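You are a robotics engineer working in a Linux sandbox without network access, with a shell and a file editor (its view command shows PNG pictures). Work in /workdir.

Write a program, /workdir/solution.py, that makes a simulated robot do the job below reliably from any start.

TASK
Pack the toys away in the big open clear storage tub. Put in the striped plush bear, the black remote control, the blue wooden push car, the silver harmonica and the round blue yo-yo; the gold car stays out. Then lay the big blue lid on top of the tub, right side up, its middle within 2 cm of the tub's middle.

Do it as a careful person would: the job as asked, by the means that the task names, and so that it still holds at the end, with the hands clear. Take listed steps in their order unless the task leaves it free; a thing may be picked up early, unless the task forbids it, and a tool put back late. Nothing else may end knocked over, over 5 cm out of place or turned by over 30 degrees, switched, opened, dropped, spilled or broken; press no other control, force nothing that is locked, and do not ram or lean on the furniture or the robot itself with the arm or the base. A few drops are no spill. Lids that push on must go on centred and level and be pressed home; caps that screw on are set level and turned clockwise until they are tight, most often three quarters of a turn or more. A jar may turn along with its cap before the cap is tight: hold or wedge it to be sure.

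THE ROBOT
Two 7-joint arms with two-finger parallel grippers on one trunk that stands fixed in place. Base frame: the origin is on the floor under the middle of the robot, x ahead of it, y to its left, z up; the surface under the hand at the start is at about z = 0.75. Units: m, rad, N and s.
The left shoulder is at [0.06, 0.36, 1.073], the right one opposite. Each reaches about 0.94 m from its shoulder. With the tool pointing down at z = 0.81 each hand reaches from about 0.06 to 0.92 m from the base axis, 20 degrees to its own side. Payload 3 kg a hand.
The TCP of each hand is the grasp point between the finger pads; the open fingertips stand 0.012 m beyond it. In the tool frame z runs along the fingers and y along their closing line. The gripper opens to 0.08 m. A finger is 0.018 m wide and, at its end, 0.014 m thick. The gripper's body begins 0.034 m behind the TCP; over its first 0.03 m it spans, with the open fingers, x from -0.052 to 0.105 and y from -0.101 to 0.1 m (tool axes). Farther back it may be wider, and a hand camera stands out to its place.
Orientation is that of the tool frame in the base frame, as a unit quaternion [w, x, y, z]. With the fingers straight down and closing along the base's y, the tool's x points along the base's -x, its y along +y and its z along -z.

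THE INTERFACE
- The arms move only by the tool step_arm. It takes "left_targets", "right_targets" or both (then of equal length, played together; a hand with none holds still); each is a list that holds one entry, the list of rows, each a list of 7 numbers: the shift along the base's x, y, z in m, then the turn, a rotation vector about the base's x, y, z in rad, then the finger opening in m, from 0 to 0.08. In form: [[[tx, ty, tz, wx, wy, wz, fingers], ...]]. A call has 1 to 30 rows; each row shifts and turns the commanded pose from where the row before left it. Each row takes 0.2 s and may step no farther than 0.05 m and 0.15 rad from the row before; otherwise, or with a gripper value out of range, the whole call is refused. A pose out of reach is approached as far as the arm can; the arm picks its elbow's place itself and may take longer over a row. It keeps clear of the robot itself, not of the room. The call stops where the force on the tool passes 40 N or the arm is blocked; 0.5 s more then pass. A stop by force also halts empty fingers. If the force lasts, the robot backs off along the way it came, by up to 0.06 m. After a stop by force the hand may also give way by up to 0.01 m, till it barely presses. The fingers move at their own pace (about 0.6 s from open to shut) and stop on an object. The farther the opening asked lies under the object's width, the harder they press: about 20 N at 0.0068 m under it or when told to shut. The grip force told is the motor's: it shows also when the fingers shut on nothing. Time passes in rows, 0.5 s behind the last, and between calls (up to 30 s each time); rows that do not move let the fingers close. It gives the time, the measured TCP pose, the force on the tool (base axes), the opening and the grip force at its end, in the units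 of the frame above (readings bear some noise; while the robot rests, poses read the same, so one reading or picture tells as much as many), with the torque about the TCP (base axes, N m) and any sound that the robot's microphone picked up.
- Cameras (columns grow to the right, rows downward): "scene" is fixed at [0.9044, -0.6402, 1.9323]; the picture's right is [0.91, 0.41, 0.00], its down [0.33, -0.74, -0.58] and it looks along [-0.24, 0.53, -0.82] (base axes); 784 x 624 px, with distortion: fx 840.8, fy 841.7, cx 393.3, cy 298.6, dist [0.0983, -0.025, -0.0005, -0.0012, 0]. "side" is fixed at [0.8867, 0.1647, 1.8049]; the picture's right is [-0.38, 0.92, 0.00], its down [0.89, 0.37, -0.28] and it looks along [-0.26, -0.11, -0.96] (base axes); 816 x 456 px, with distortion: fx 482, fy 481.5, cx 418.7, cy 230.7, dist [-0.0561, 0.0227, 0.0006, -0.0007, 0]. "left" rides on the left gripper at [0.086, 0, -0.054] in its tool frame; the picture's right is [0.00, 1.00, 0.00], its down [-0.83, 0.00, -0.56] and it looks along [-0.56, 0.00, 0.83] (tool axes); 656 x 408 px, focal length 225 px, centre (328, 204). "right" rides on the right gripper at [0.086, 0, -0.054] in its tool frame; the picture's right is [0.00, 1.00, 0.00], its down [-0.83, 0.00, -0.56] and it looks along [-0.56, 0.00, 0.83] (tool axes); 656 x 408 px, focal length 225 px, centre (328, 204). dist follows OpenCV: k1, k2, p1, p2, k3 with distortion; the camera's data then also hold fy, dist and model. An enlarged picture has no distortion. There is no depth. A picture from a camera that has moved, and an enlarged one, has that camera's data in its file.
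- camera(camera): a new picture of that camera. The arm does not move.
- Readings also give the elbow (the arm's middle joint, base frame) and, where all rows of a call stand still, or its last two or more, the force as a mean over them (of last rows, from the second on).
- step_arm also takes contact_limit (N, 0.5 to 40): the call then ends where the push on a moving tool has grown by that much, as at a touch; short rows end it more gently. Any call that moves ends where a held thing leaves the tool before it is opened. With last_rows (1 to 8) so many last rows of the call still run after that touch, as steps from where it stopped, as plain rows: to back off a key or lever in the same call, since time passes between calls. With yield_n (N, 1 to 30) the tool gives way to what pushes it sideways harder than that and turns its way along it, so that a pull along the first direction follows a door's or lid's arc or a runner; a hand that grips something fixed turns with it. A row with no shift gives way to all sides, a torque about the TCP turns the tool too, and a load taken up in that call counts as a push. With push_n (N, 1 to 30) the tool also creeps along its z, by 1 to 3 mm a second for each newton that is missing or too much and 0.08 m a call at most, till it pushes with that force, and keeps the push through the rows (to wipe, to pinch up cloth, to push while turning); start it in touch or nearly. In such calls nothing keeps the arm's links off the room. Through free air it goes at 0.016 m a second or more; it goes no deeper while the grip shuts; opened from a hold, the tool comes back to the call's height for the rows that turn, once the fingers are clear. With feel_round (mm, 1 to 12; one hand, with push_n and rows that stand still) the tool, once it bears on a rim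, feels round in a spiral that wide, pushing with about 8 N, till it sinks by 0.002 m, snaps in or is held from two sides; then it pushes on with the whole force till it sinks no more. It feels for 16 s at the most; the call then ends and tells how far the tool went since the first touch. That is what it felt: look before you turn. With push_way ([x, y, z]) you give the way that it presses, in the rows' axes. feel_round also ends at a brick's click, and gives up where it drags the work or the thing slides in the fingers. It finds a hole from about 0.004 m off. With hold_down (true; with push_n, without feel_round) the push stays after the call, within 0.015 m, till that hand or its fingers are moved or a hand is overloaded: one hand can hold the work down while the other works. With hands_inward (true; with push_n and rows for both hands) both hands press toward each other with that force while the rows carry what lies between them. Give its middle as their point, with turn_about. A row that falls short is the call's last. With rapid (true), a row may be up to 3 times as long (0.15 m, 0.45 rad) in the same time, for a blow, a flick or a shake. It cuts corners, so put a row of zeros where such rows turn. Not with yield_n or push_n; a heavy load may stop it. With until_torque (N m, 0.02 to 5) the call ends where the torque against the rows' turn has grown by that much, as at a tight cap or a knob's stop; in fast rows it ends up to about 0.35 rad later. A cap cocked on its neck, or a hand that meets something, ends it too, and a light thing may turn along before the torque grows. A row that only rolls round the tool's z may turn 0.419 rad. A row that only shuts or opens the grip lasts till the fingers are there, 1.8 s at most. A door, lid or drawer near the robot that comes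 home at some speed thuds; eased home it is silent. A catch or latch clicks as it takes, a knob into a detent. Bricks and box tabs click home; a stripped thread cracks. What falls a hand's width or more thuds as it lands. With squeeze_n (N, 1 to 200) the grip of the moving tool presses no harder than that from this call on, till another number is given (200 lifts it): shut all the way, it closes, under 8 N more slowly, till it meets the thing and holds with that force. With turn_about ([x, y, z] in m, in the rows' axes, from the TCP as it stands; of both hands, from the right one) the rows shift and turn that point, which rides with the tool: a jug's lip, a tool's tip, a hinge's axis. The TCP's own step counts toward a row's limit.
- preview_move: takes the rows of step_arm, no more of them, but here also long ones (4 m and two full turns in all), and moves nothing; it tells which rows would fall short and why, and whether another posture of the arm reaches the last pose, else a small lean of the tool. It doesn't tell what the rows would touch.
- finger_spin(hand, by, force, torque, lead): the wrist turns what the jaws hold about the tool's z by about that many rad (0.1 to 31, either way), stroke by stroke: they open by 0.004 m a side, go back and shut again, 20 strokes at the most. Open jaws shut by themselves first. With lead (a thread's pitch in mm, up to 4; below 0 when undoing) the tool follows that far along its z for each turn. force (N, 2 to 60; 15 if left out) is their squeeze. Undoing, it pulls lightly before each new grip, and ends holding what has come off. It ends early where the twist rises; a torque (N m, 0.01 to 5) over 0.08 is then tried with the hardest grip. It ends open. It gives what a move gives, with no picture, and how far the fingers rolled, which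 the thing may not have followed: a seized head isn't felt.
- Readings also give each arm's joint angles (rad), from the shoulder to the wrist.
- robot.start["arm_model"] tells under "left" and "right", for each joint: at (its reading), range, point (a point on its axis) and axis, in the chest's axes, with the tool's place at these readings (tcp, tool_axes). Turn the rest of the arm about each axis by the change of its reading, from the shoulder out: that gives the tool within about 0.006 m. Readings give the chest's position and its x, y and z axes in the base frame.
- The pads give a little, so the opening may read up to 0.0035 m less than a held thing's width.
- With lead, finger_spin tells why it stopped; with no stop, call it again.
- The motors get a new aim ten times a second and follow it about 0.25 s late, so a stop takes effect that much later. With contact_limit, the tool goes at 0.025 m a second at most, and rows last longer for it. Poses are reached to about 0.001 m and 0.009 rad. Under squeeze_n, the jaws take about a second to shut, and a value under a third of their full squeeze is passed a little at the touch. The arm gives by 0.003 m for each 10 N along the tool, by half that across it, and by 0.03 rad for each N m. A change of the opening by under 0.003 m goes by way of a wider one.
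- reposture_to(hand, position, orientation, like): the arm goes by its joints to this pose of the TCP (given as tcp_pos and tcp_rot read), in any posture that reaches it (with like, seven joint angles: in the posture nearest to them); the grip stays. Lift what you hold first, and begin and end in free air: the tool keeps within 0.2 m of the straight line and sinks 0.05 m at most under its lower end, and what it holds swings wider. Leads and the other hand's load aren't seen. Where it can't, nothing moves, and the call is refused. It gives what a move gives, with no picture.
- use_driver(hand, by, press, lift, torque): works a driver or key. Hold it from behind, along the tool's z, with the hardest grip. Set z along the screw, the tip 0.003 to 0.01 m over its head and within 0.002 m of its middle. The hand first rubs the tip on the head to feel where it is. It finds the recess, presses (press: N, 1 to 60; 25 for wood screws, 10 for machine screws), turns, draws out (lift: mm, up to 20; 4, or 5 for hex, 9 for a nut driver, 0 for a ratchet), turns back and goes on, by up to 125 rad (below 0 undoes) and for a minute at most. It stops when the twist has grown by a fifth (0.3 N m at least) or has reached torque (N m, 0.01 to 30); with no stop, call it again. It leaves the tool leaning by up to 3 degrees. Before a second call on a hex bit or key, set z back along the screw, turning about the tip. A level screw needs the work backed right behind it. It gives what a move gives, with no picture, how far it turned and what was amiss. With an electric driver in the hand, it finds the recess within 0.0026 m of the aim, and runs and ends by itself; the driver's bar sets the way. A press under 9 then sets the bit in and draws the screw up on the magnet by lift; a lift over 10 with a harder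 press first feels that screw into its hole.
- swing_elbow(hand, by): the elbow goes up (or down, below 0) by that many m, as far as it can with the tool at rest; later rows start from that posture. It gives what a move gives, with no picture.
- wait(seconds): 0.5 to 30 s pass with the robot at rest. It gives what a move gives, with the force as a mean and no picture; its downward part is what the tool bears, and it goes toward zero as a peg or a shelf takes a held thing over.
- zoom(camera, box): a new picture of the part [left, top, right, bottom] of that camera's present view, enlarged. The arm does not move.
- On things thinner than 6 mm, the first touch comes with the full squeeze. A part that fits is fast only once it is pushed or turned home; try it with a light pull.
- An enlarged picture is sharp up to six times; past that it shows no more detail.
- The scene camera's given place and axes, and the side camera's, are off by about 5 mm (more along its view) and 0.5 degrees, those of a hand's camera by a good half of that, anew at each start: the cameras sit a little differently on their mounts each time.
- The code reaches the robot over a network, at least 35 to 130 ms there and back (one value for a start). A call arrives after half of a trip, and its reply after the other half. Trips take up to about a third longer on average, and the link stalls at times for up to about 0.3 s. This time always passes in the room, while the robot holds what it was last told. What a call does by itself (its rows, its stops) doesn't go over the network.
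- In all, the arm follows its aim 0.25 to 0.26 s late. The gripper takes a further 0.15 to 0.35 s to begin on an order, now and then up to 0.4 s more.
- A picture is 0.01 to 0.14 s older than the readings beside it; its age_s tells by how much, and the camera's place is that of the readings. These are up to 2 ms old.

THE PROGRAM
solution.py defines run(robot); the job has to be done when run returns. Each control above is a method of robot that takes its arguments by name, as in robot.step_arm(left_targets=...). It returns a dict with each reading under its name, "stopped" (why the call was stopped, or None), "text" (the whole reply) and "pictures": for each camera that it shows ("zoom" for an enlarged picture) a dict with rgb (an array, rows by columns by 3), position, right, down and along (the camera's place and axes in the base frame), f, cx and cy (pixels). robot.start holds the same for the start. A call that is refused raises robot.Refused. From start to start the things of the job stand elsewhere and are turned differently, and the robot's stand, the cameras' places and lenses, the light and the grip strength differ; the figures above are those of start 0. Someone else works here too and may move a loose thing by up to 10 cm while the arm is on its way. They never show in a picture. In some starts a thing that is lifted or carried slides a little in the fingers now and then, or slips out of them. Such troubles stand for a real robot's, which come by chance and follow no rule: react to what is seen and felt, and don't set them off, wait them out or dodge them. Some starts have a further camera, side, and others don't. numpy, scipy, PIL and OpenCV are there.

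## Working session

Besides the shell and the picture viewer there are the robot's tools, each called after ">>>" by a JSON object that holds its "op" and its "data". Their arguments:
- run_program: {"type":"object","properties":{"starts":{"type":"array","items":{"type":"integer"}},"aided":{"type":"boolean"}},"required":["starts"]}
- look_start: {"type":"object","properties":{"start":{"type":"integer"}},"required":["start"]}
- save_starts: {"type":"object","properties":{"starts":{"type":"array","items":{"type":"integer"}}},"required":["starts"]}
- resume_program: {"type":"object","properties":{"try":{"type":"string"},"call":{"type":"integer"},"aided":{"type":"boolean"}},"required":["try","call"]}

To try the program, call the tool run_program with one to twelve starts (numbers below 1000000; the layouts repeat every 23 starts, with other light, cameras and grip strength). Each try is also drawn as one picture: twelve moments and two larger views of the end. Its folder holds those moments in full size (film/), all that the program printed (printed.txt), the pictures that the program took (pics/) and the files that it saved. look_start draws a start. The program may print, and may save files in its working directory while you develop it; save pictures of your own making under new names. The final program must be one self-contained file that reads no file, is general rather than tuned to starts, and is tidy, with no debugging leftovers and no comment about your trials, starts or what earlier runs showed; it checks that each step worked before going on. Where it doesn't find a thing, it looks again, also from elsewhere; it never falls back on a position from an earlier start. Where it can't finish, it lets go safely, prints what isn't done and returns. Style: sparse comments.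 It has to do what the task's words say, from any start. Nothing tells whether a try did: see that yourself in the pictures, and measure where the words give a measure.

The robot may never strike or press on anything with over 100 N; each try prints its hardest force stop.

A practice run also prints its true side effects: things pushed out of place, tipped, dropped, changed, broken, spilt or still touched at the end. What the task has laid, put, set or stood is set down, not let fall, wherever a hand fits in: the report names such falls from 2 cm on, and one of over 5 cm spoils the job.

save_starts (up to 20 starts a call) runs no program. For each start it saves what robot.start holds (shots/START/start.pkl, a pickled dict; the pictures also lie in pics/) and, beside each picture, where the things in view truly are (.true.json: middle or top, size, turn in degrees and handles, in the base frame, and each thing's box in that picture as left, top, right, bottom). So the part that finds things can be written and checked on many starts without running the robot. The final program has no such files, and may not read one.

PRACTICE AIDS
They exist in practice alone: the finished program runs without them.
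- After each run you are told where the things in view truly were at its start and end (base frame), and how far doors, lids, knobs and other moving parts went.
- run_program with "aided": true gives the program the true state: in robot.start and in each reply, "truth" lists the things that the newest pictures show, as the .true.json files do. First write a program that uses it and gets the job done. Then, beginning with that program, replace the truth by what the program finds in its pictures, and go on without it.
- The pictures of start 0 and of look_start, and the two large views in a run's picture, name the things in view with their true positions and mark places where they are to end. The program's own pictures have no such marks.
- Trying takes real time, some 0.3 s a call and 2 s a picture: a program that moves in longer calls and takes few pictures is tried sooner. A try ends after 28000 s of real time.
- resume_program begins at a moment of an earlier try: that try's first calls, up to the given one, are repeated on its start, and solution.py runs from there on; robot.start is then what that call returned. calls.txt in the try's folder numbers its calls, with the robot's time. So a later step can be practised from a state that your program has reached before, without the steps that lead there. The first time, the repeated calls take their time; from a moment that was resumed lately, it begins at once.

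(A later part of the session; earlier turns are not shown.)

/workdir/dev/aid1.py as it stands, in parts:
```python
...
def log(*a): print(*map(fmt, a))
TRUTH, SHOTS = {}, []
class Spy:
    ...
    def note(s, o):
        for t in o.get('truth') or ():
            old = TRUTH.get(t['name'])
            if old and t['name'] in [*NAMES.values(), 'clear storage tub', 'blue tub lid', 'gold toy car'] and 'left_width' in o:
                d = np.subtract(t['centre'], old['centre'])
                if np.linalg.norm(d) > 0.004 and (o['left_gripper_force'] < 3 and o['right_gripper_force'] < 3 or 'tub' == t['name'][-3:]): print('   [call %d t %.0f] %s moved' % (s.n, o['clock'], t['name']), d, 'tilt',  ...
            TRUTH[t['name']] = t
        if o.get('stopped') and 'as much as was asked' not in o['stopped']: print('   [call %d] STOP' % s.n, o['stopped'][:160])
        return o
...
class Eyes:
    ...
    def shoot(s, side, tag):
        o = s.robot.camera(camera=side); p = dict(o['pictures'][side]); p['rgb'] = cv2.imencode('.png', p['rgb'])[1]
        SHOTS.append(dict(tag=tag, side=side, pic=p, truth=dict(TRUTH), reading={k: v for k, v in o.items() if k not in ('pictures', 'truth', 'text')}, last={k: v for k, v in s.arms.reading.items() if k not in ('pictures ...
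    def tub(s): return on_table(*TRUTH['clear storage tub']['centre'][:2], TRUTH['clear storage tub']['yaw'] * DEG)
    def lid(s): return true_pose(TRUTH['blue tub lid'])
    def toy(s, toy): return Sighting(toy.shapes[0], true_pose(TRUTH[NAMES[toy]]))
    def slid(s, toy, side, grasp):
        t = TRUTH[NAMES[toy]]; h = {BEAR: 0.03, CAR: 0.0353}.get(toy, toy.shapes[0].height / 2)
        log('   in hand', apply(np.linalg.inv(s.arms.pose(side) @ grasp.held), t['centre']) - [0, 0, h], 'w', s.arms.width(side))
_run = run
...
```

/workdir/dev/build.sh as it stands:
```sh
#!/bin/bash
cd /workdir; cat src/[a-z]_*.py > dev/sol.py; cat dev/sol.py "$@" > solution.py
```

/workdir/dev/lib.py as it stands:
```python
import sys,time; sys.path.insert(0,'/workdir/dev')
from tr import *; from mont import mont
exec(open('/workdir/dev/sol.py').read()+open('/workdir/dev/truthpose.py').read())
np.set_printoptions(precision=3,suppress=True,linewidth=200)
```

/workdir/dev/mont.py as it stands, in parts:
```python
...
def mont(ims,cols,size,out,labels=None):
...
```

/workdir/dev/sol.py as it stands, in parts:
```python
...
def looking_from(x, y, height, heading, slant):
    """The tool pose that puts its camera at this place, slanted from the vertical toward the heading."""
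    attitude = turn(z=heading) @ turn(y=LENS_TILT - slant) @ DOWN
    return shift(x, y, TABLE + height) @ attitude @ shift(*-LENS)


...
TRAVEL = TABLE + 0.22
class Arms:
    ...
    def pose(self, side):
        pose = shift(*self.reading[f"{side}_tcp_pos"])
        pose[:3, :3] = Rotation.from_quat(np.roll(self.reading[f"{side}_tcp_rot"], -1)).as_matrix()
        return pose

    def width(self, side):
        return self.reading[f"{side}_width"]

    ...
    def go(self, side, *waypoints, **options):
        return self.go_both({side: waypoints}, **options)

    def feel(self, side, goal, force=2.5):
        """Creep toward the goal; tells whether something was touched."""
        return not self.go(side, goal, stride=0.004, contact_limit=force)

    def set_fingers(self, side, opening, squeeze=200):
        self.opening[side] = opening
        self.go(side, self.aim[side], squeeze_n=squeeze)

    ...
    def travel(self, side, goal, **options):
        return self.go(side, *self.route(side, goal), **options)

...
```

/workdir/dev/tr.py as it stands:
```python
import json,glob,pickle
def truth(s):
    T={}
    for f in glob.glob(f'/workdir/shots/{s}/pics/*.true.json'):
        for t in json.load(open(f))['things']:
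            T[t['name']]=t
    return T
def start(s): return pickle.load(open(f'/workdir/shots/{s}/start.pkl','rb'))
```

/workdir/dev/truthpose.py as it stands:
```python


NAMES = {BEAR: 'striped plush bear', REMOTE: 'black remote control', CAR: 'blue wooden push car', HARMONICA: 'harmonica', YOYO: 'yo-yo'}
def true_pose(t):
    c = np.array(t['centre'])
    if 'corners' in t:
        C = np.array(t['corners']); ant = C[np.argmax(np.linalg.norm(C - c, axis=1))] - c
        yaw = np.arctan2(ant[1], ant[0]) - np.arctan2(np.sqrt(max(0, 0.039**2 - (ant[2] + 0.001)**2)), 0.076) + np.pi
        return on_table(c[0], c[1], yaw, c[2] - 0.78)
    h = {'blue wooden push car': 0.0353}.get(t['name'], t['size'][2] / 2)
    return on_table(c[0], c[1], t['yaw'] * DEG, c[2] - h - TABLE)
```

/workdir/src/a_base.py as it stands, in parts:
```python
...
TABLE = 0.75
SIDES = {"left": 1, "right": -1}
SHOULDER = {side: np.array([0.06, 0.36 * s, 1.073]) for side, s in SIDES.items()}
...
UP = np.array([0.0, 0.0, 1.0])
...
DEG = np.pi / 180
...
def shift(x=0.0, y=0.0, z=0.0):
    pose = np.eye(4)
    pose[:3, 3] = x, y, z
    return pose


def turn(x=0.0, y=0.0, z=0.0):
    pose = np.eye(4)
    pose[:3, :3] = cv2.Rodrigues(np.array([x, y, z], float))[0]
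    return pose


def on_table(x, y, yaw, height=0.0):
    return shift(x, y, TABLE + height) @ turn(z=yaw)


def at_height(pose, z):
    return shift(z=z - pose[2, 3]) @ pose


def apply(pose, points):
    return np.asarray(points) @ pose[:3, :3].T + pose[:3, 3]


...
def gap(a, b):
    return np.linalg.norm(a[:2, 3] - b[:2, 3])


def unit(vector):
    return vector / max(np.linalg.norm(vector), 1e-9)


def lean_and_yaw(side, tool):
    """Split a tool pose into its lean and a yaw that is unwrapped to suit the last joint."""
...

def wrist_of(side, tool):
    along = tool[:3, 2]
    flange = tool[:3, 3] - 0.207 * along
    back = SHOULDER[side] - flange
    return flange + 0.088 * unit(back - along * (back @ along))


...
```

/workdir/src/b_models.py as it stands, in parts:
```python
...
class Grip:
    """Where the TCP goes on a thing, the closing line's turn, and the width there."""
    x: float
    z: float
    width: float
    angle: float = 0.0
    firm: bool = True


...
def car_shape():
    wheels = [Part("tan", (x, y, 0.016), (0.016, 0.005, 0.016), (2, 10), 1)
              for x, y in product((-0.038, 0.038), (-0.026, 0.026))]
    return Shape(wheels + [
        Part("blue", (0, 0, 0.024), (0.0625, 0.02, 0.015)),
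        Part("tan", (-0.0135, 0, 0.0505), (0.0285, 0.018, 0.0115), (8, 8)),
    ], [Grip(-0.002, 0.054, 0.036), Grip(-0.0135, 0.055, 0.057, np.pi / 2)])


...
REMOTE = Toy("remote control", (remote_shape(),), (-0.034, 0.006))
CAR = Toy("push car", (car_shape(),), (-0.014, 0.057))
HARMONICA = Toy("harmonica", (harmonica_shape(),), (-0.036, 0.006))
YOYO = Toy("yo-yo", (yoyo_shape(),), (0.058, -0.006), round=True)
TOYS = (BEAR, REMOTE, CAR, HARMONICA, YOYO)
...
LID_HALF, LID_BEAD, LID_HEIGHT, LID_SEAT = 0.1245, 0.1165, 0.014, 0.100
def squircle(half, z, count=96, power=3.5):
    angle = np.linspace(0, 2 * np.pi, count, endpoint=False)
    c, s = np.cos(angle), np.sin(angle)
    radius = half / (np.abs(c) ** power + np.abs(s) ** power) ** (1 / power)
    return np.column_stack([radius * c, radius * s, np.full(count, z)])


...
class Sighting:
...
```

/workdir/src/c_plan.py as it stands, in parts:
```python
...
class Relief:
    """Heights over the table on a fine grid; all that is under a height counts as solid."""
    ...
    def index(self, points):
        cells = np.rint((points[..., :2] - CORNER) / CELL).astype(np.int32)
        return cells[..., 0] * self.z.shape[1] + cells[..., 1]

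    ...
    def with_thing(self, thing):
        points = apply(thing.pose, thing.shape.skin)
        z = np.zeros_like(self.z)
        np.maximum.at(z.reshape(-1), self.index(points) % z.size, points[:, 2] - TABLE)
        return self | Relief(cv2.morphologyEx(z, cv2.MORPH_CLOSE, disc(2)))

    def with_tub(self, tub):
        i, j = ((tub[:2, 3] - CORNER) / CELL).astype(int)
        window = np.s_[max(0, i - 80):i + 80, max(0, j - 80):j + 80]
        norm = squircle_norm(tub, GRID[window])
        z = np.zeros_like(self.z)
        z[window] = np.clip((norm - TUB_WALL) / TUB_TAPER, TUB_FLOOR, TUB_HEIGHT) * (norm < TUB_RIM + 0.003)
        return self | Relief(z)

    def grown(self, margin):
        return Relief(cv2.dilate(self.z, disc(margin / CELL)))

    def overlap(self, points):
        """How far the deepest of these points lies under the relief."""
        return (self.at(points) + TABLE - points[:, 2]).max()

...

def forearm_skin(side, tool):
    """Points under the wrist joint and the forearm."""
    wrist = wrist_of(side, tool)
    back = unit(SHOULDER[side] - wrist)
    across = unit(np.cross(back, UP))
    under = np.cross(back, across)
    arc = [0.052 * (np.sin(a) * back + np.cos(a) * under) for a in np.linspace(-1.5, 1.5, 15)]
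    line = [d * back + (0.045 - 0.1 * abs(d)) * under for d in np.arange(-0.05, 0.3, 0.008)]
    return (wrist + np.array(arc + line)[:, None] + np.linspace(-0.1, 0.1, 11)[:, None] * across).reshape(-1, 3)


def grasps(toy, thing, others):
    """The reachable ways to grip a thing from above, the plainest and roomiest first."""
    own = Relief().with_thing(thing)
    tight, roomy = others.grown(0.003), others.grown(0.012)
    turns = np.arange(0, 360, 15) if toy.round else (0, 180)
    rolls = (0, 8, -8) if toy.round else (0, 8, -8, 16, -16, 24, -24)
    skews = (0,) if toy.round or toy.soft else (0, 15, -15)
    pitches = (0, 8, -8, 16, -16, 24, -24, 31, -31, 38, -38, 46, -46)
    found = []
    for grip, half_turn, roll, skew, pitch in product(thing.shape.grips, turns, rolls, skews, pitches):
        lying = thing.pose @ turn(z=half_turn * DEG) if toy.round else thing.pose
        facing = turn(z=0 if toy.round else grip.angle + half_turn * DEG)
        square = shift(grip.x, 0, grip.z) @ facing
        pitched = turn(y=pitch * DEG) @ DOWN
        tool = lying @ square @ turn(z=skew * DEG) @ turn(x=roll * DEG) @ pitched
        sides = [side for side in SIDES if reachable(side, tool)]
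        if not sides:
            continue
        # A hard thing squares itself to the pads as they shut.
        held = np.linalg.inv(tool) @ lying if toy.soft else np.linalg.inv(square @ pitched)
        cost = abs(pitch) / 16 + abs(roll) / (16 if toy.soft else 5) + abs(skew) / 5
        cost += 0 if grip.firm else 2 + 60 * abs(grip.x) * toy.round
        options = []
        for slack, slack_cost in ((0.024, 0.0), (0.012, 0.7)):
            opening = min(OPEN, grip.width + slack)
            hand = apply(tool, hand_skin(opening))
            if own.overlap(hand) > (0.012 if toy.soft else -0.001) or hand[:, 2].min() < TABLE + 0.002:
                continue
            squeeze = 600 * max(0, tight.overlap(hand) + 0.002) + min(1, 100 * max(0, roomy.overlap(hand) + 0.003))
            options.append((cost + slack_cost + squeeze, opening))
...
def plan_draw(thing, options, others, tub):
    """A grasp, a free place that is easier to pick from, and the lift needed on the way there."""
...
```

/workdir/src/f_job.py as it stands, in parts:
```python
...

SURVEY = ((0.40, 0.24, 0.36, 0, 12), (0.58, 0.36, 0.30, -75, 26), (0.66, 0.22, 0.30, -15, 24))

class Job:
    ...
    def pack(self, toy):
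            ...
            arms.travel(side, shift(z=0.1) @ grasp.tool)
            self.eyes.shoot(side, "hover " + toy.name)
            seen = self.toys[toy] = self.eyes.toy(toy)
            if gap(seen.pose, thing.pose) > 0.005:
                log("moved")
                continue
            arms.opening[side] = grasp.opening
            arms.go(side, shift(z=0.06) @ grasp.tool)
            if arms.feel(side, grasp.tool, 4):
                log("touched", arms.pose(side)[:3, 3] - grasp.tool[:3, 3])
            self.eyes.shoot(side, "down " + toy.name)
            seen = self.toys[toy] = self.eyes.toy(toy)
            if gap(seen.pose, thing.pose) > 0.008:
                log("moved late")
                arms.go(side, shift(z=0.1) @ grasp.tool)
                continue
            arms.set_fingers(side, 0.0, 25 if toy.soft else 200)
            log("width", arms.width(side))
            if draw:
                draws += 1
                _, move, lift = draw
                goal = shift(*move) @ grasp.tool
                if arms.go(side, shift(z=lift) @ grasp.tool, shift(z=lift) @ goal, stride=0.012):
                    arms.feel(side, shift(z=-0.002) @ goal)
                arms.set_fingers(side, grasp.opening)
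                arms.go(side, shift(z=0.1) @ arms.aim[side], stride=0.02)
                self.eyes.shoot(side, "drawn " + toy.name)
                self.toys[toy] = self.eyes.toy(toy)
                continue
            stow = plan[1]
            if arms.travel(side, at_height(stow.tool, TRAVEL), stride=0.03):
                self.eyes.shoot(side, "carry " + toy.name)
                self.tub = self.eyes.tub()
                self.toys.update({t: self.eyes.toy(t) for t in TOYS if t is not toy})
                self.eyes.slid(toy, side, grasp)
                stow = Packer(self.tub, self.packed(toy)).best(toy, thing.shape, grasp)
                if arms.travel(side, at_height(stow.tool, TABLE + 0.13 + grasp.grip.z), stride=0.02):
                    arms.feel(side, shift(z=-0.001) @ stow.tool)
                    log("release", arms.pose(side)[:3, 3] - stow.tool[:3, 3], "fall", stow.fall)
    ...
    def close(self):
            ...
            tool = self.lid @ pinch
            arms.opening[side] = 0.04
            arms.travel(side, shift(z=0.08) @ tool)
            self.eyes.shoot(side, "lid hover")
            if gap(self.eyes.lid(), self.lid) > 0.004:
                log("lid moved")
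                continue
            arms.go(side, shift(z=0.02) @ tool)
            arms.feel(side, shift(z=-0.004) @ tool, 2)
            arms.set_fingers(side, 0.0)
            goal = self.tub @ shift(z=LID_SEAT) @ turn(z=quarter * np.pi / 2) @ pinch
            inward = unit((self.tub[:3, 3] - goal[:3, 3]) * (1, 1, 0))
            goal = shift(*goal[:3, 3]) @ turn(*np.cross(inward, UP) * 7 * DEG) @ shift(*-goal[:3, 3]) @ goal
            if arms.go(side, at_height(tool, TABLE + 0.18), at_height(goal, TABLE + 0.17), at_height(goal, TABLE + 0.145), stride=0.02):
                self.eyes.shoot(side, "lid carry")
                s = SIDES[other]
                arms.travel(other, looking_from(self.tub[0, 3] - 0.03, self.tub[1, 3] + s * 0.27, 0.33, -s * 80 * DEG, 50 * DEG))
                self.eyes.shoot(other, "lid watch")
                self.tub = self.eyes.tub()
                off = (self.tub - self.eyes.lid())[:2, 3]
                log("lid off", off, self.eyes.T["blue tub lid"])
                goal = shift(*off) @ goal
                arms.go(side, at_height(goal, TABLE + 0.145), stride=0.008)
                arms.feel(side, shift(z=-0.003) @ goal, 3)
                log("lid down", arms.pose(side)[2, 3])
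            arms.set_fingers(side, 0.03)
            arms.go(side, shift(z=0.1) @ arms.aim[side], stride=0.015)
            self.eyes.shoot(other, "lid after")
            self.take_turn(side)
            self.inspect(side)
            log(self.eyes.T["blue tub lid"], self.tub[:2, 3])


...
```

View /workdir/v/a.png

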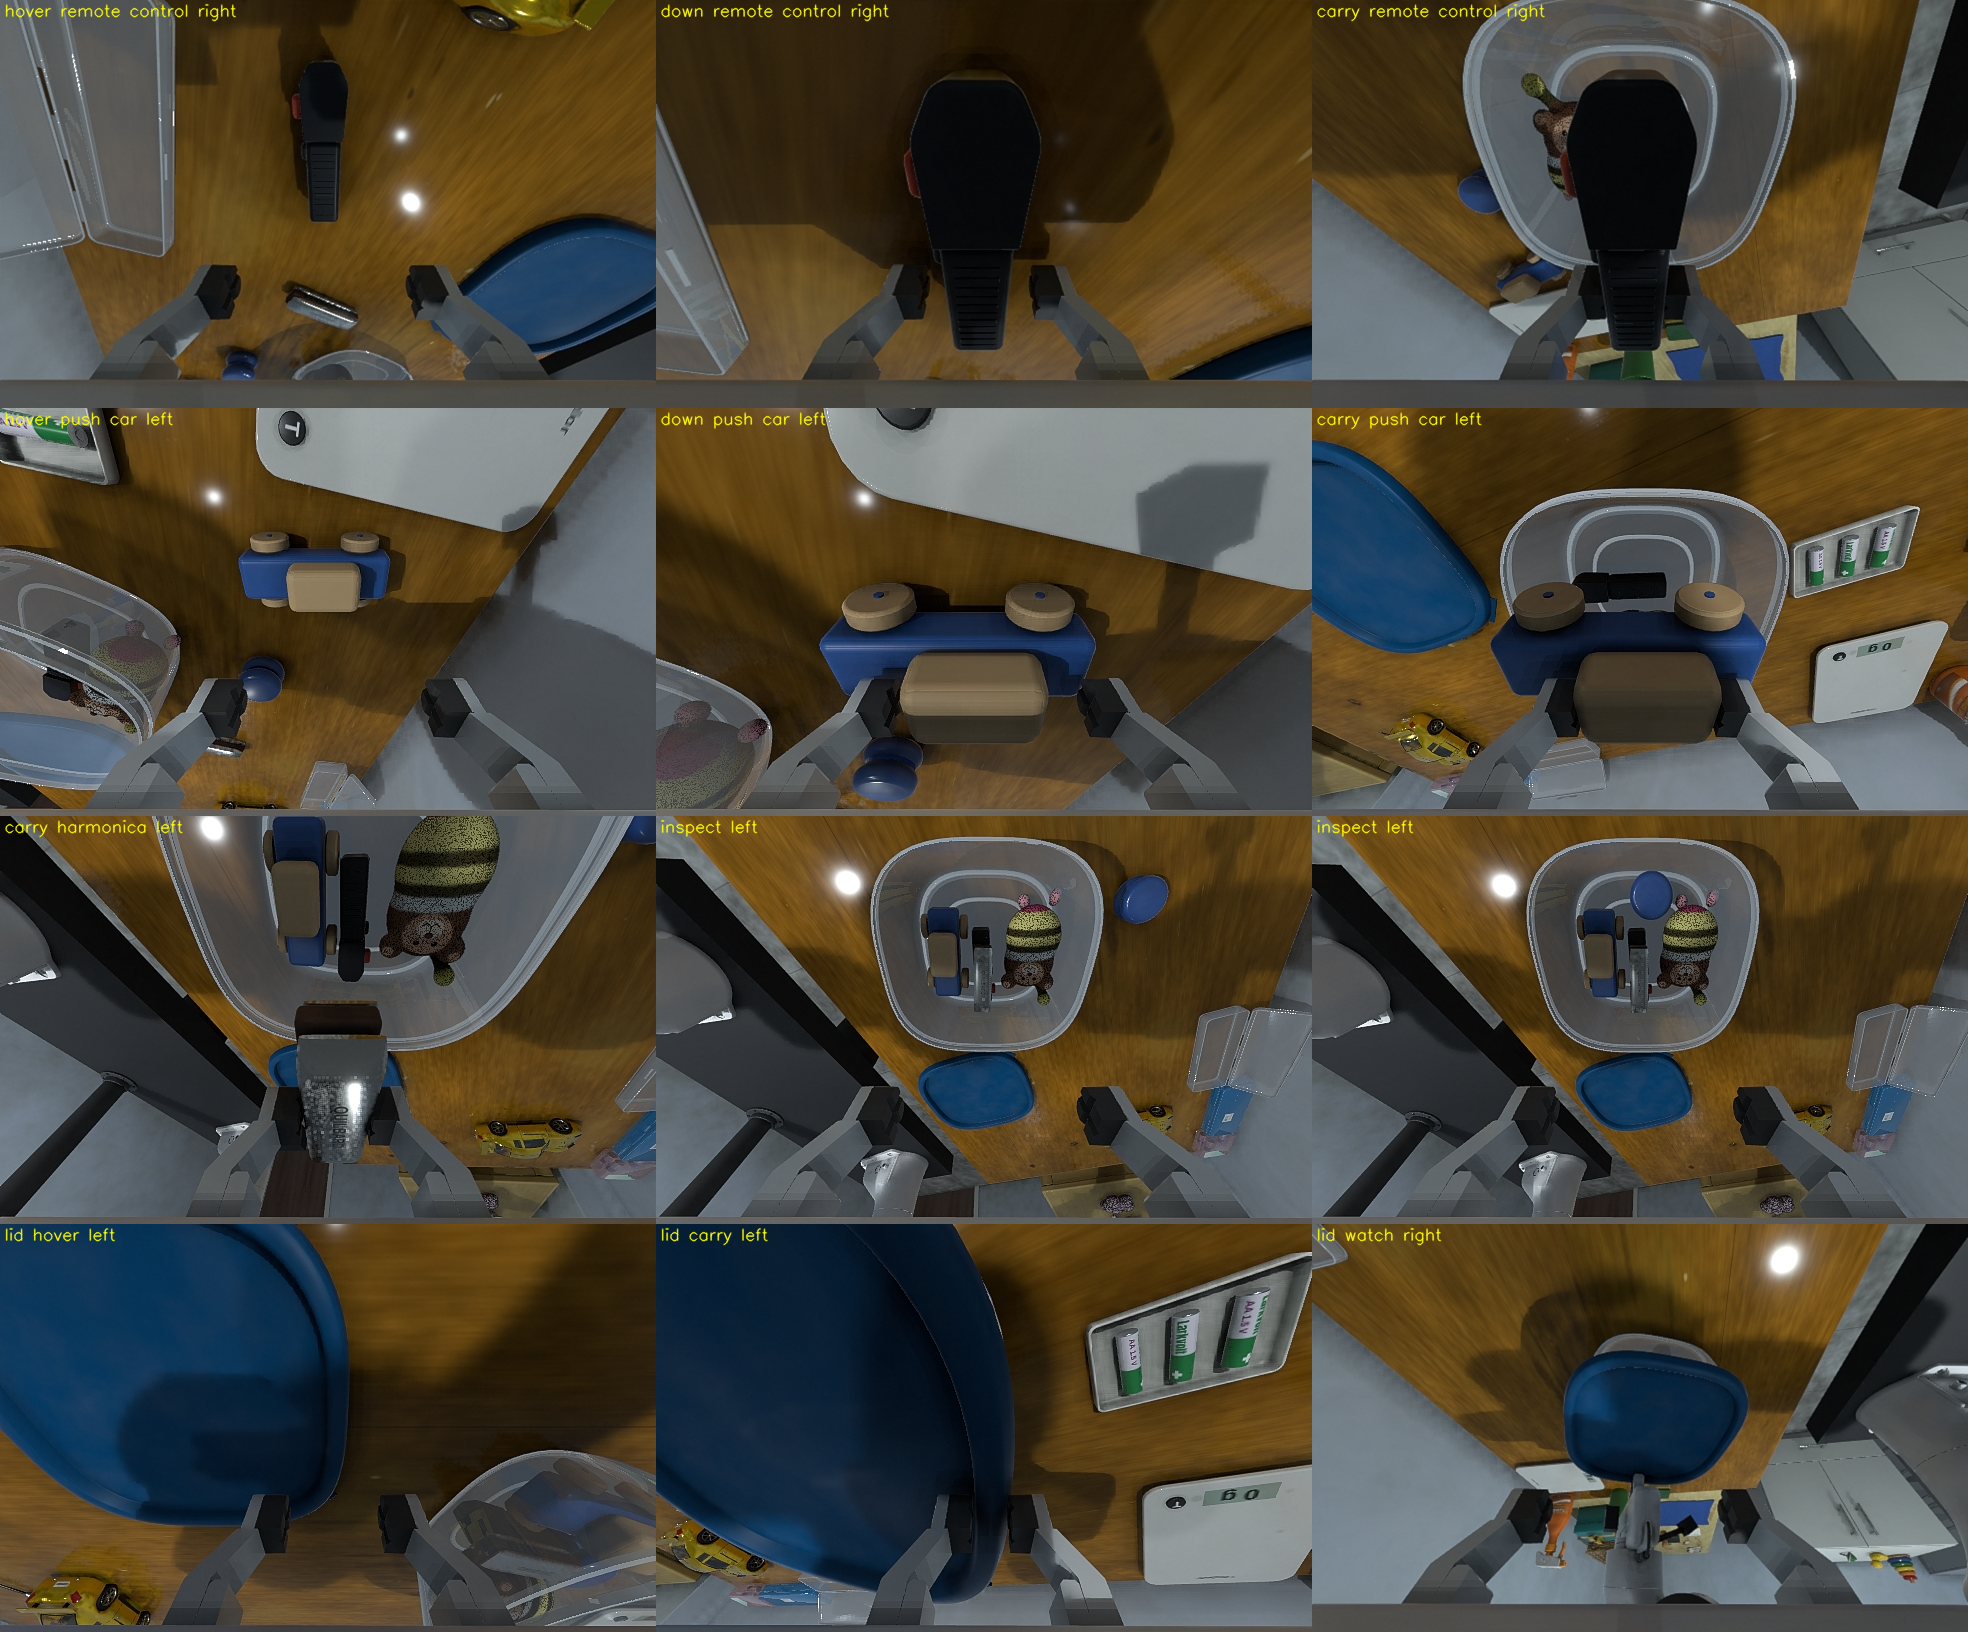

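```bash
cd /workdir; python3 - <<'E'
import re
def sub(f,a,b):
    s=open(f).read(); assert s.count(a)==1,(f,a,s.count(a)); open(f,'w').write(s.replace(a,b))
sub('src/a_base.py','''def wrist_of(side, tool):
    along = tool[:3, 2]
    flange = tool[:3, 3] - 0.207 * along
    back = SHOULDER[side] - flange
''','''def wrist_of(side, tool, rise=0.0):
    along = tool[:3, 2]
    flange = tool[:3, 3] - 0.207 * along
    back = SHOULDER[side] + rise * UP - flange
''')
s=open('src/c_plan.py').read()
i=s.index('def forearm_skin'); j=s.index('def grasps(')
s=s[:i]+'''def forearm_skin(side, tool):
    """Points round the wrist joint and the forearm, which holds it from the inner side."""
    wrist = wrist_of(side, tool, 0.2)
    inward = SIDES[side] * unit(np.cross(wrist - tool[:3, 3], tool[:3, 2]))
    back = SHOULDER[side] + 0.2 * UP - wrist
    back = unit(back - inward * (back @ inward))
    frame = shift(*wrist)
    frame[:3, :3] = np.column_stack([back, np.cross(inward, back), inward])
    rings = [squircle(radius, z, 24, 2) for z, radius in zip(np.linspace(-0.055, 0.125, 10), [0.04] + [0.05] * 8 + [0.035])]
    rings += [squircle(0.047, d, 24, 2)[:, ::-1] + (0, 0, 0.08 - 0.35 * d) for d in np.arange(0.02, 0.24, 0.015)]
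    return apply(frame, np.vstack(rings))


'''+s[j:]
open('src/c_plan.py','w').write(s)
sub('src/b_models.py','(-0.0135, 0, 0.0505)','(-0.0085, 0, 0.0505)')
sub('src/b_models.py','Grip(-0.0135, 0.055','Grip(-0.0085, 0.055')
sub('src/f_job.py','(0.66, 0.22, 0.30, -15, 24))','(0.62, 0.2, 0.32, -5, 32))')
sub('src/f_job.py','''            if arms.feel(side, grasp.tool, 4):
                log("touched", arms.pose(side)[:3, 3] - grasp.tool[:3, 3])
''','''            early = arms.feel(side, grasp.tool, 4) and arms.pose(side)[2, 3] > grasp.tool[2, 3] + 0.006
            log("at", early, arms.pose(side)[:3, 3] - grasp.tool[:3, 3])
''')
sub('src/f_job.py','if gap(seen.pose, thing.pose) > 0.008:','if early or gap(seen.pose, thing.pose) > 0.008:')
sub('src/f_job.py','25 if toy.soft else 200)','200 if grasp.grip.firm else 10)')
sub('src/f_job.py','if arms.travel(side, at_height(stow.tool, TRAVEL), stride=0.03):','high = TABLE + 0.14 + grasp.grip.z\n            if arms.go(side, at_height(grasp.tool, high), at_height(stow.tool, high), stride=0.03):')
s=open('src/f_job.py').read()
i=s.index('            goal = self.tub @ shift(z=LID_SEAT)'); j=s.index('            arms.set_fingers(side, 0.03)')
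s=s[:i]+'''            log("lid width", arms.width(side), arms.pose(side)[2, 3])
            seat = self.tub @ shift(z=LID_SEAT) @ turn(z=quarter * np.pi / 2)
            if arms.go(side, at_height(tool, TABLE + 0.22), stride=0.02):
                self.eyes.shoot(side, "lid lifted")
                log("lifted", self.eyes.T["blue tub lid"], arms.width(side))
            if not arms.reading["stopped"] and arms.go(side, at_height(seat @ pinch, TABLE + 0.22), stride=0.02):
                s = SIDES[other]
                arms.travel(other, looking_from(self.tub[0, 3] - 0.03, self.tub[1, 3] + s * 0.29, 0.33, -s * 80 * DEG, 52 * DEG))
                for above in (0.07, 0.02, -0.003):
                    self.eyes.shoot(side, "lid carry")
                    self.eyes.shoot(other, "lid watch")
                    self.tub = self.eyes.tub()
                    lid = self.eyes.held_lid(side)
                    log("lid held", self.eyes.T["blue tub lid"], (np.linalg.inv(lid) @ arms.pose(side))[:3, 3], arms.width(side))
                    seat = self.tub @ shift(z=LID_SEAT) @ turn(z=quarter * np.pi / 2)
                    goal = shift(z=above) @ seat @ np.linalg.inv(lid) @ arms.pose(side)
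                    if above > 0:
                        if not arms.go(side, goal, stride=0.009):
                            break
                    else:
                        arms.feel(side, goal, 3)
                log("lid down", arms.pose(side)[2, 3], lean_and_yaw(side, arms.pose(side))[0] / DEG)
'''+s[j:]
s=s.replace('''            arms.feel(side, shift(z=-0.004) @ tool, 2)
''','''            arms.feel(side, shift(z=-0.004) @ tool, 2)
            self.eyes.shoot(side, "lid down")
            if gap(self.eyes.lid(), self.lid) > 0.004:
                log("lid moved late")
                continue
''')
open('src/f_job.py','w').write(s)
sub('dev/aid1.py','''    def toy(s, toy)''','''    def held_lid(s, side):
        t = TRUTH['blue tub lid']; c = np.array(t['centre']); d = c - s.arms.pose(side)[:3, 3] - 0.0095 * s.arms.pose(side)[:3, 2]
        return shift(*c) @ turn(*unit(np.cross(d, UP)) * np.sign(d[2]) * t['tilt'] * DEG) @ turn(z=t['yaw'] * DEG) @ shift(z=-0.007)
    def toy(s, toy)''')
sub('dev/aid1.py',"'w', s.arms.width(side))","'w', s.arms.width(side), 'tilt', t.get('tilt'))")
E
dev/build.sh dev/truthpose.py dev/aid1.py; cat > /tmp/t.py <<'E'
import sys; sys.path.insert(0,'/workdir/dev')
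from lib import *
for s,toy in((16,YOYO),(22,YOYO),(21,YOYO),(3,YOYO),(10,CAR),(15,CAR),(1,CAR),(7,HARMONICA),(17,HARMONICA),(4,REMOTE),(7,YOYO),(1,YOYO)):
    T=truth(s); tub=on_table(*T['clear storage tub']['centre'][:2],T['clear storage tub']['yaw']*DEG)
    things={t:Sighting(t.shapes[0],true_pose(T[n])) for t,n in NAMES.items()}
    R=Relief().with_tub(tub)
    for t in TOYS[TOYS.index(toy)+1:]: R=R.with_thing(things[t])
    o=grasps(toy,things[toy],R); print(s,toy.name)
    for g in o[:2]: print('   ',g.side,round(g.cost,2),g.grip.x,g.grip.angle,lean_and_yaw(g.side,g.tool)[0]/DEG,round(lean_and_yaw(g.side,g.tool)[2],2),'fore %.3f'%R.grown(.012).overlap(forearm_skin(g.side,g.tool)))
    d=plan_draw(things[toy],o,R,tub); print('    draw',d and (round(d[0].cost,2),d[1],d[2]))
E
python3 /tmp/t.py
```

```text
16 yo-yo
    left 12.36 0.009 0.0 [-14.563 -35.864   0.   ] -2.14 fore 0.009
    left 14.7 0.016 0.0 [-17.252 -33.858   0.   ] -2.45 fore 0.016
    draw (np.float64(12.36), array([-0.116, -0.131,  0.   ]), np.float64(0.03156195615612199))
22 yo-yo
    right 3.48 0.0 0.0 [  1.605 -45.972   0.   ] 2.11 fore -0.032
    right 3.48 0.0 0.0 [ 13.449 -43.99    0.   ] 2.37 fore -0.058
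    draw (3.48, array([-0.108, -0.057,  0.   ]), 0.004)
21 yo-yo
    right 2.88 0.0 0.0 [ 17.974 -42.343   0.   ] 2.35 fore -0.057
    right 2.98 0.0 0.0 [ 14.848 -34.979   0.   ] 2.35 fore -0.087
    draw (2.88, array([-0.103, -0.044,  0.   ]), 0.004)
3 yo-yo
    left 2.98 0.0 0.0 [ -1.989 -37.948   0.   ] -2.03 fore -0.001
    left 2.98 0.0 0.0 [ -1.989 -37.948   0.   ] 1.11 fore -0.001
    draw (2.98, array([-0.12 , -0.063,  0.   ]), 0.004)
10 push car
    draw None
15 push car
    draw None
1 push car
    left 2.88 -0.002 0.0 [-27.683 -36.737   0.   ] 0.18 fore -0.111
    left 2.98 -0.002 0.0 [-22.869 -30.348   0.   ] 0.18 fore -0.127
    draw (2.88, array([-0.109,  0.001,  0.   ]), 0.004)
7 harmonica
    left 5.44 0.034 0.0 [-15.104 -18.652   0.   ] 0.48 fore -0.017
    left 7.46 0.034 0.0 [ -9.762 -21.925   0.   ] -2.4 fore -0.015
    draw (np.float64(5.44), array([-0.104, -0.118,  0.   ]), 0.004)
17 harmonica
    left 7.55 0.034 0.0 [-15.029 -27.113   0.   ] -2.42 fore -0.015
    left 7.55 0.034 0.0 [-15.029 -27.113   0.   ] 0.72 fore -0.015
    draw (np.float64(7.55), array([-0.131,  0.002,  0.   ]), np.float64(0.021961569126576305))
4 remote control
    right 1.0 0.024 0.0 [  5.734 -14.937   0.   ] 2.33 fore -0.120
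    right 1.0 0.024 0.0 [  5.734 -14.937   0.   ] -0.81 fore -0.120
    draw (1.0, array([-0.088, -0.018,  0.   ]), 0.004)
7 yo-yo
    left 1.5 0.0 0.0 [-10.143 -21.751   0.   ] -2.52 fore -0.031
    left 1.5 0.0 0.0 [ -4.168 -23.635   0.   ] -2.26 fore -0.019
    draw (1.5, array([-0.064,  0.083,  0.   ]), 0.004)
1 yo-yo
    left 1.94 0.0 0.0 [-21.142 -22.672   0.   ] 0.26 fore -0.086
    left 1.94 0.0 0.0 [-14.554 -27.371   0.   ] 0.52 fore -0.059
    draw (1.94, array([-0.082,  0.039,  0.   ]), 0.004)
```

```bash
cd /workdir; cat > /tmp/t2.py <<'E'
import sys; sys.path.insert(0,'/workdir/dev')
from lib import *
ims=[]
for s,n in((10,CAR),(15,CAR),(1,CAR),(17,HARMONICA),(7,HARMONICA),(18,REMOTE)):
    t=truth(s)[NAMES[n]]; print(s,t['centre'],t['yaw'],np.arctan2(t['centre'][1]-.36,t['centre'][0]-.06)/DEG)
    ims.append(start(s)['pictures']['scene']['rgb'])
mont(ims,3,(600,470),'v/a.png')
E
python3 /tmp/t2.py
```

```text
10 [0.932, 0.156, 0.785] 108.0 -13.167251694877777
15 [0.922, 0.136, 0.785] -122.0 -14.566744784600285
1 [0.939, 0.319, 0.785] -37.0 -2.6705637665661404
17 [0.881, -0.022, 0.76] 166.0 -24.951910635076338
7 [0.884, 0.028, 0.76] 141.0 -21.945127695417586
18 [0.771, -0.352, 0.765] 5.0 -45.04026406892575
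```

View /workdir/v/a.png

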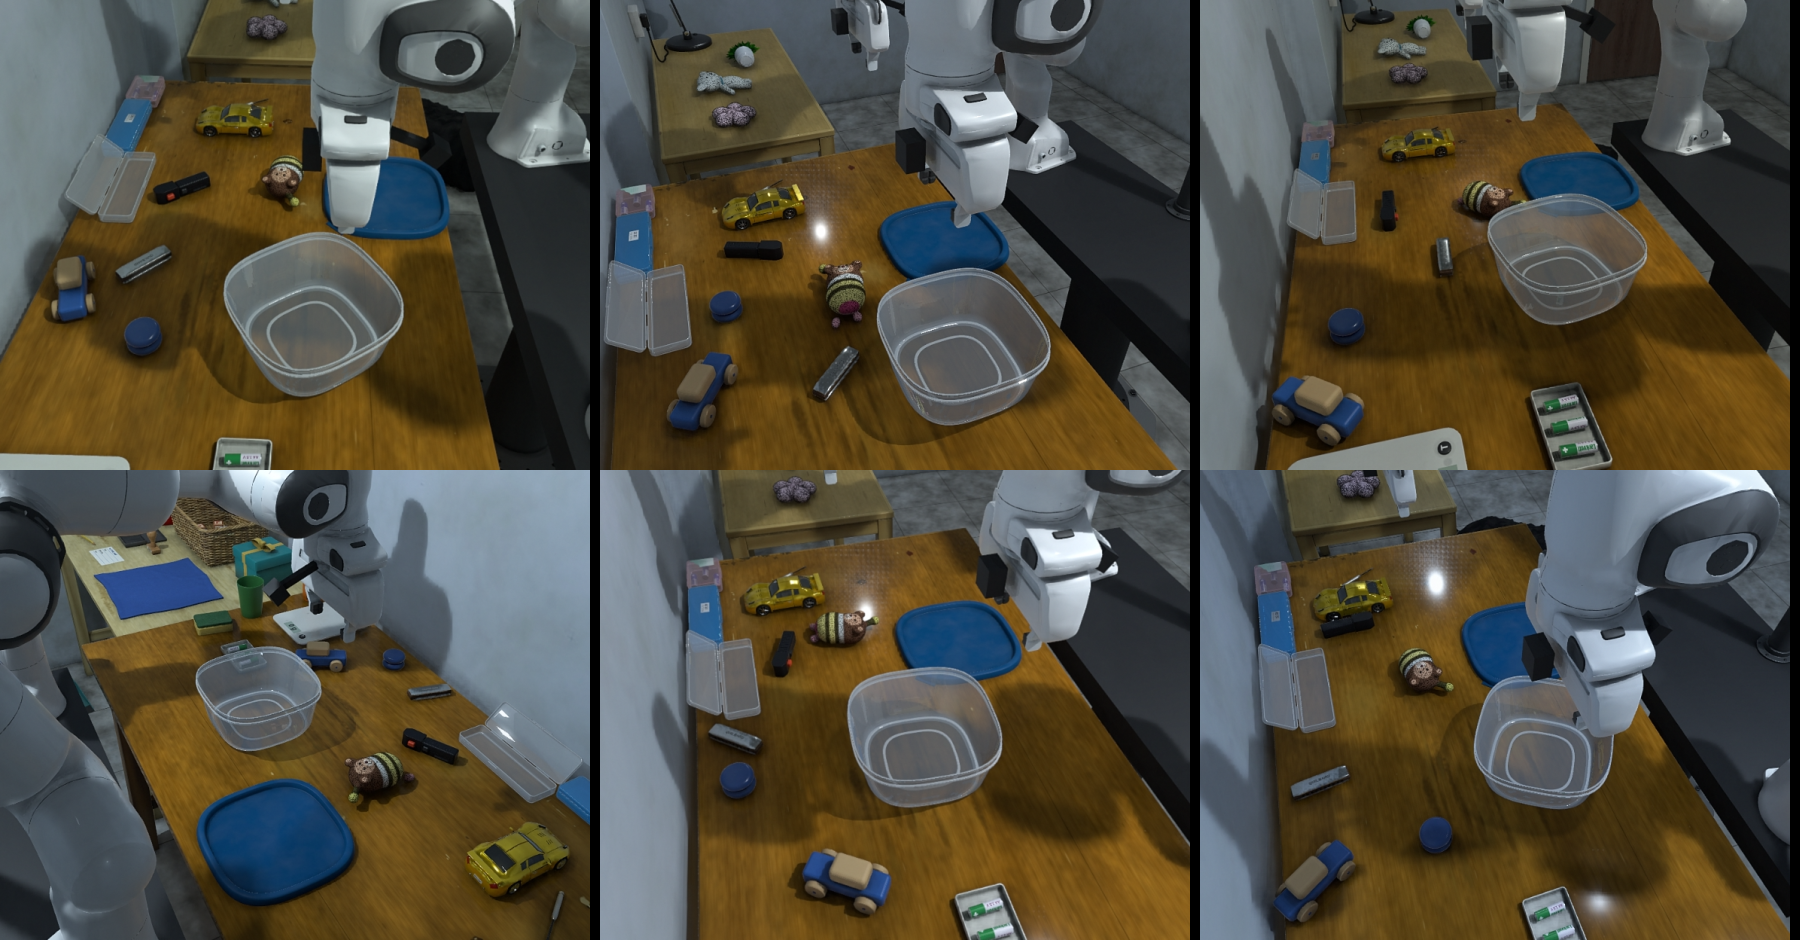

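```bash
cd /workdir; cat > dev/ed.py <<'E'
def sub(f,a,b,n=1):
    f='/workdir/'+f; s=open(f).read(); assert s.count(a)==n,(f,a,s.count(a)); open(f,'w').write(s.replace(a,b))
def between(f,a,b,new):
    f='/workdir/'+f; s=open(f).read(); i=s.index(a); j=s.index(b,i+1) if b else len(s); open(f,'w').write(s[:i]+new+s[j:])
E
python3 - <<'E'
import sys; sys.path.insert(0,'/workdir/dev')
from ed import *
sub('src/b_models.py','''    angle: float = 0.0
    firm''','''    angle: float = 0.0
    y: float = 0.0
    firm''')
sub('src/b_models.py','''[Grip(-0.002, 0.054, 0.036), Grip(-0.0085, 0.055, 0.057, np.pi / 2)])''','''[Grip(-0.002, 0.054, 0.036), Grip(-0.0085, 0.055, 0.057, np.pi / 2)]
        + [Grip(-0.0085, 0.058, 0.057, np.pi / 2, y, False) for y in (-0.018, -0.009, 0.009, 0.018)]
        + [Grip(x, 0.058, 0.036, firm=False) for x in (-0.03, 0.013)]
        + [Grip(x, 0.032, 0.062, firm=False) for x in (-0.044, 0.044)])''')
sub('src/c_plan.py','shift(grip.x, 0, grip.z)','shift(grip.x, grip.y, grip.z)')
sub('src/c_plan.py','2 + 60 * abs(grip.x) * toy.round','2 + 60 * abs(grip.x if toy.round else grip.y)')
E
dev/build.sh dev/truthpose.py dev/aid1.py; python3 /tmp/t.py | grep -A3 car
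```

```text
10 push car
    left 8.46 -0.0085 1.5707963267948966 [  1.989 -37.948   0.   ] -2.06 fore -0.027
    left 8.46 -0.0085 1.5707963267948966 [  1.989 -37.948   0.   ] 1.09 fore -0.027
    draw (8.46, array([-0.102,  0.214,  0.   ]), np.float64(0.028416457292866668))
15 push car
    left 4.92 -0.0085 1.5707963267948966 [-20.137 -32.226   0.   ] 0.47 fore -0.077
    left 5.02 -0.0085 1.5707963267948966 [-16.427 -26.289   0.   ] 0.47 fore -0.093
    draw (4.92, array([-0.132, -0.026,  0.   ]), 0.004)
1 push car
    left 2.88 -0.002 0.0 [-27.683 -36.737   0.   ] 0.18 fore -0.111
    left 2.98 -0.002 0.0 [-22.869 -30.348   0.   ] 0.18 fore -0.127
    draw (2.88, array([-0.109,  0.001,  0.   ]), 0.004)
```

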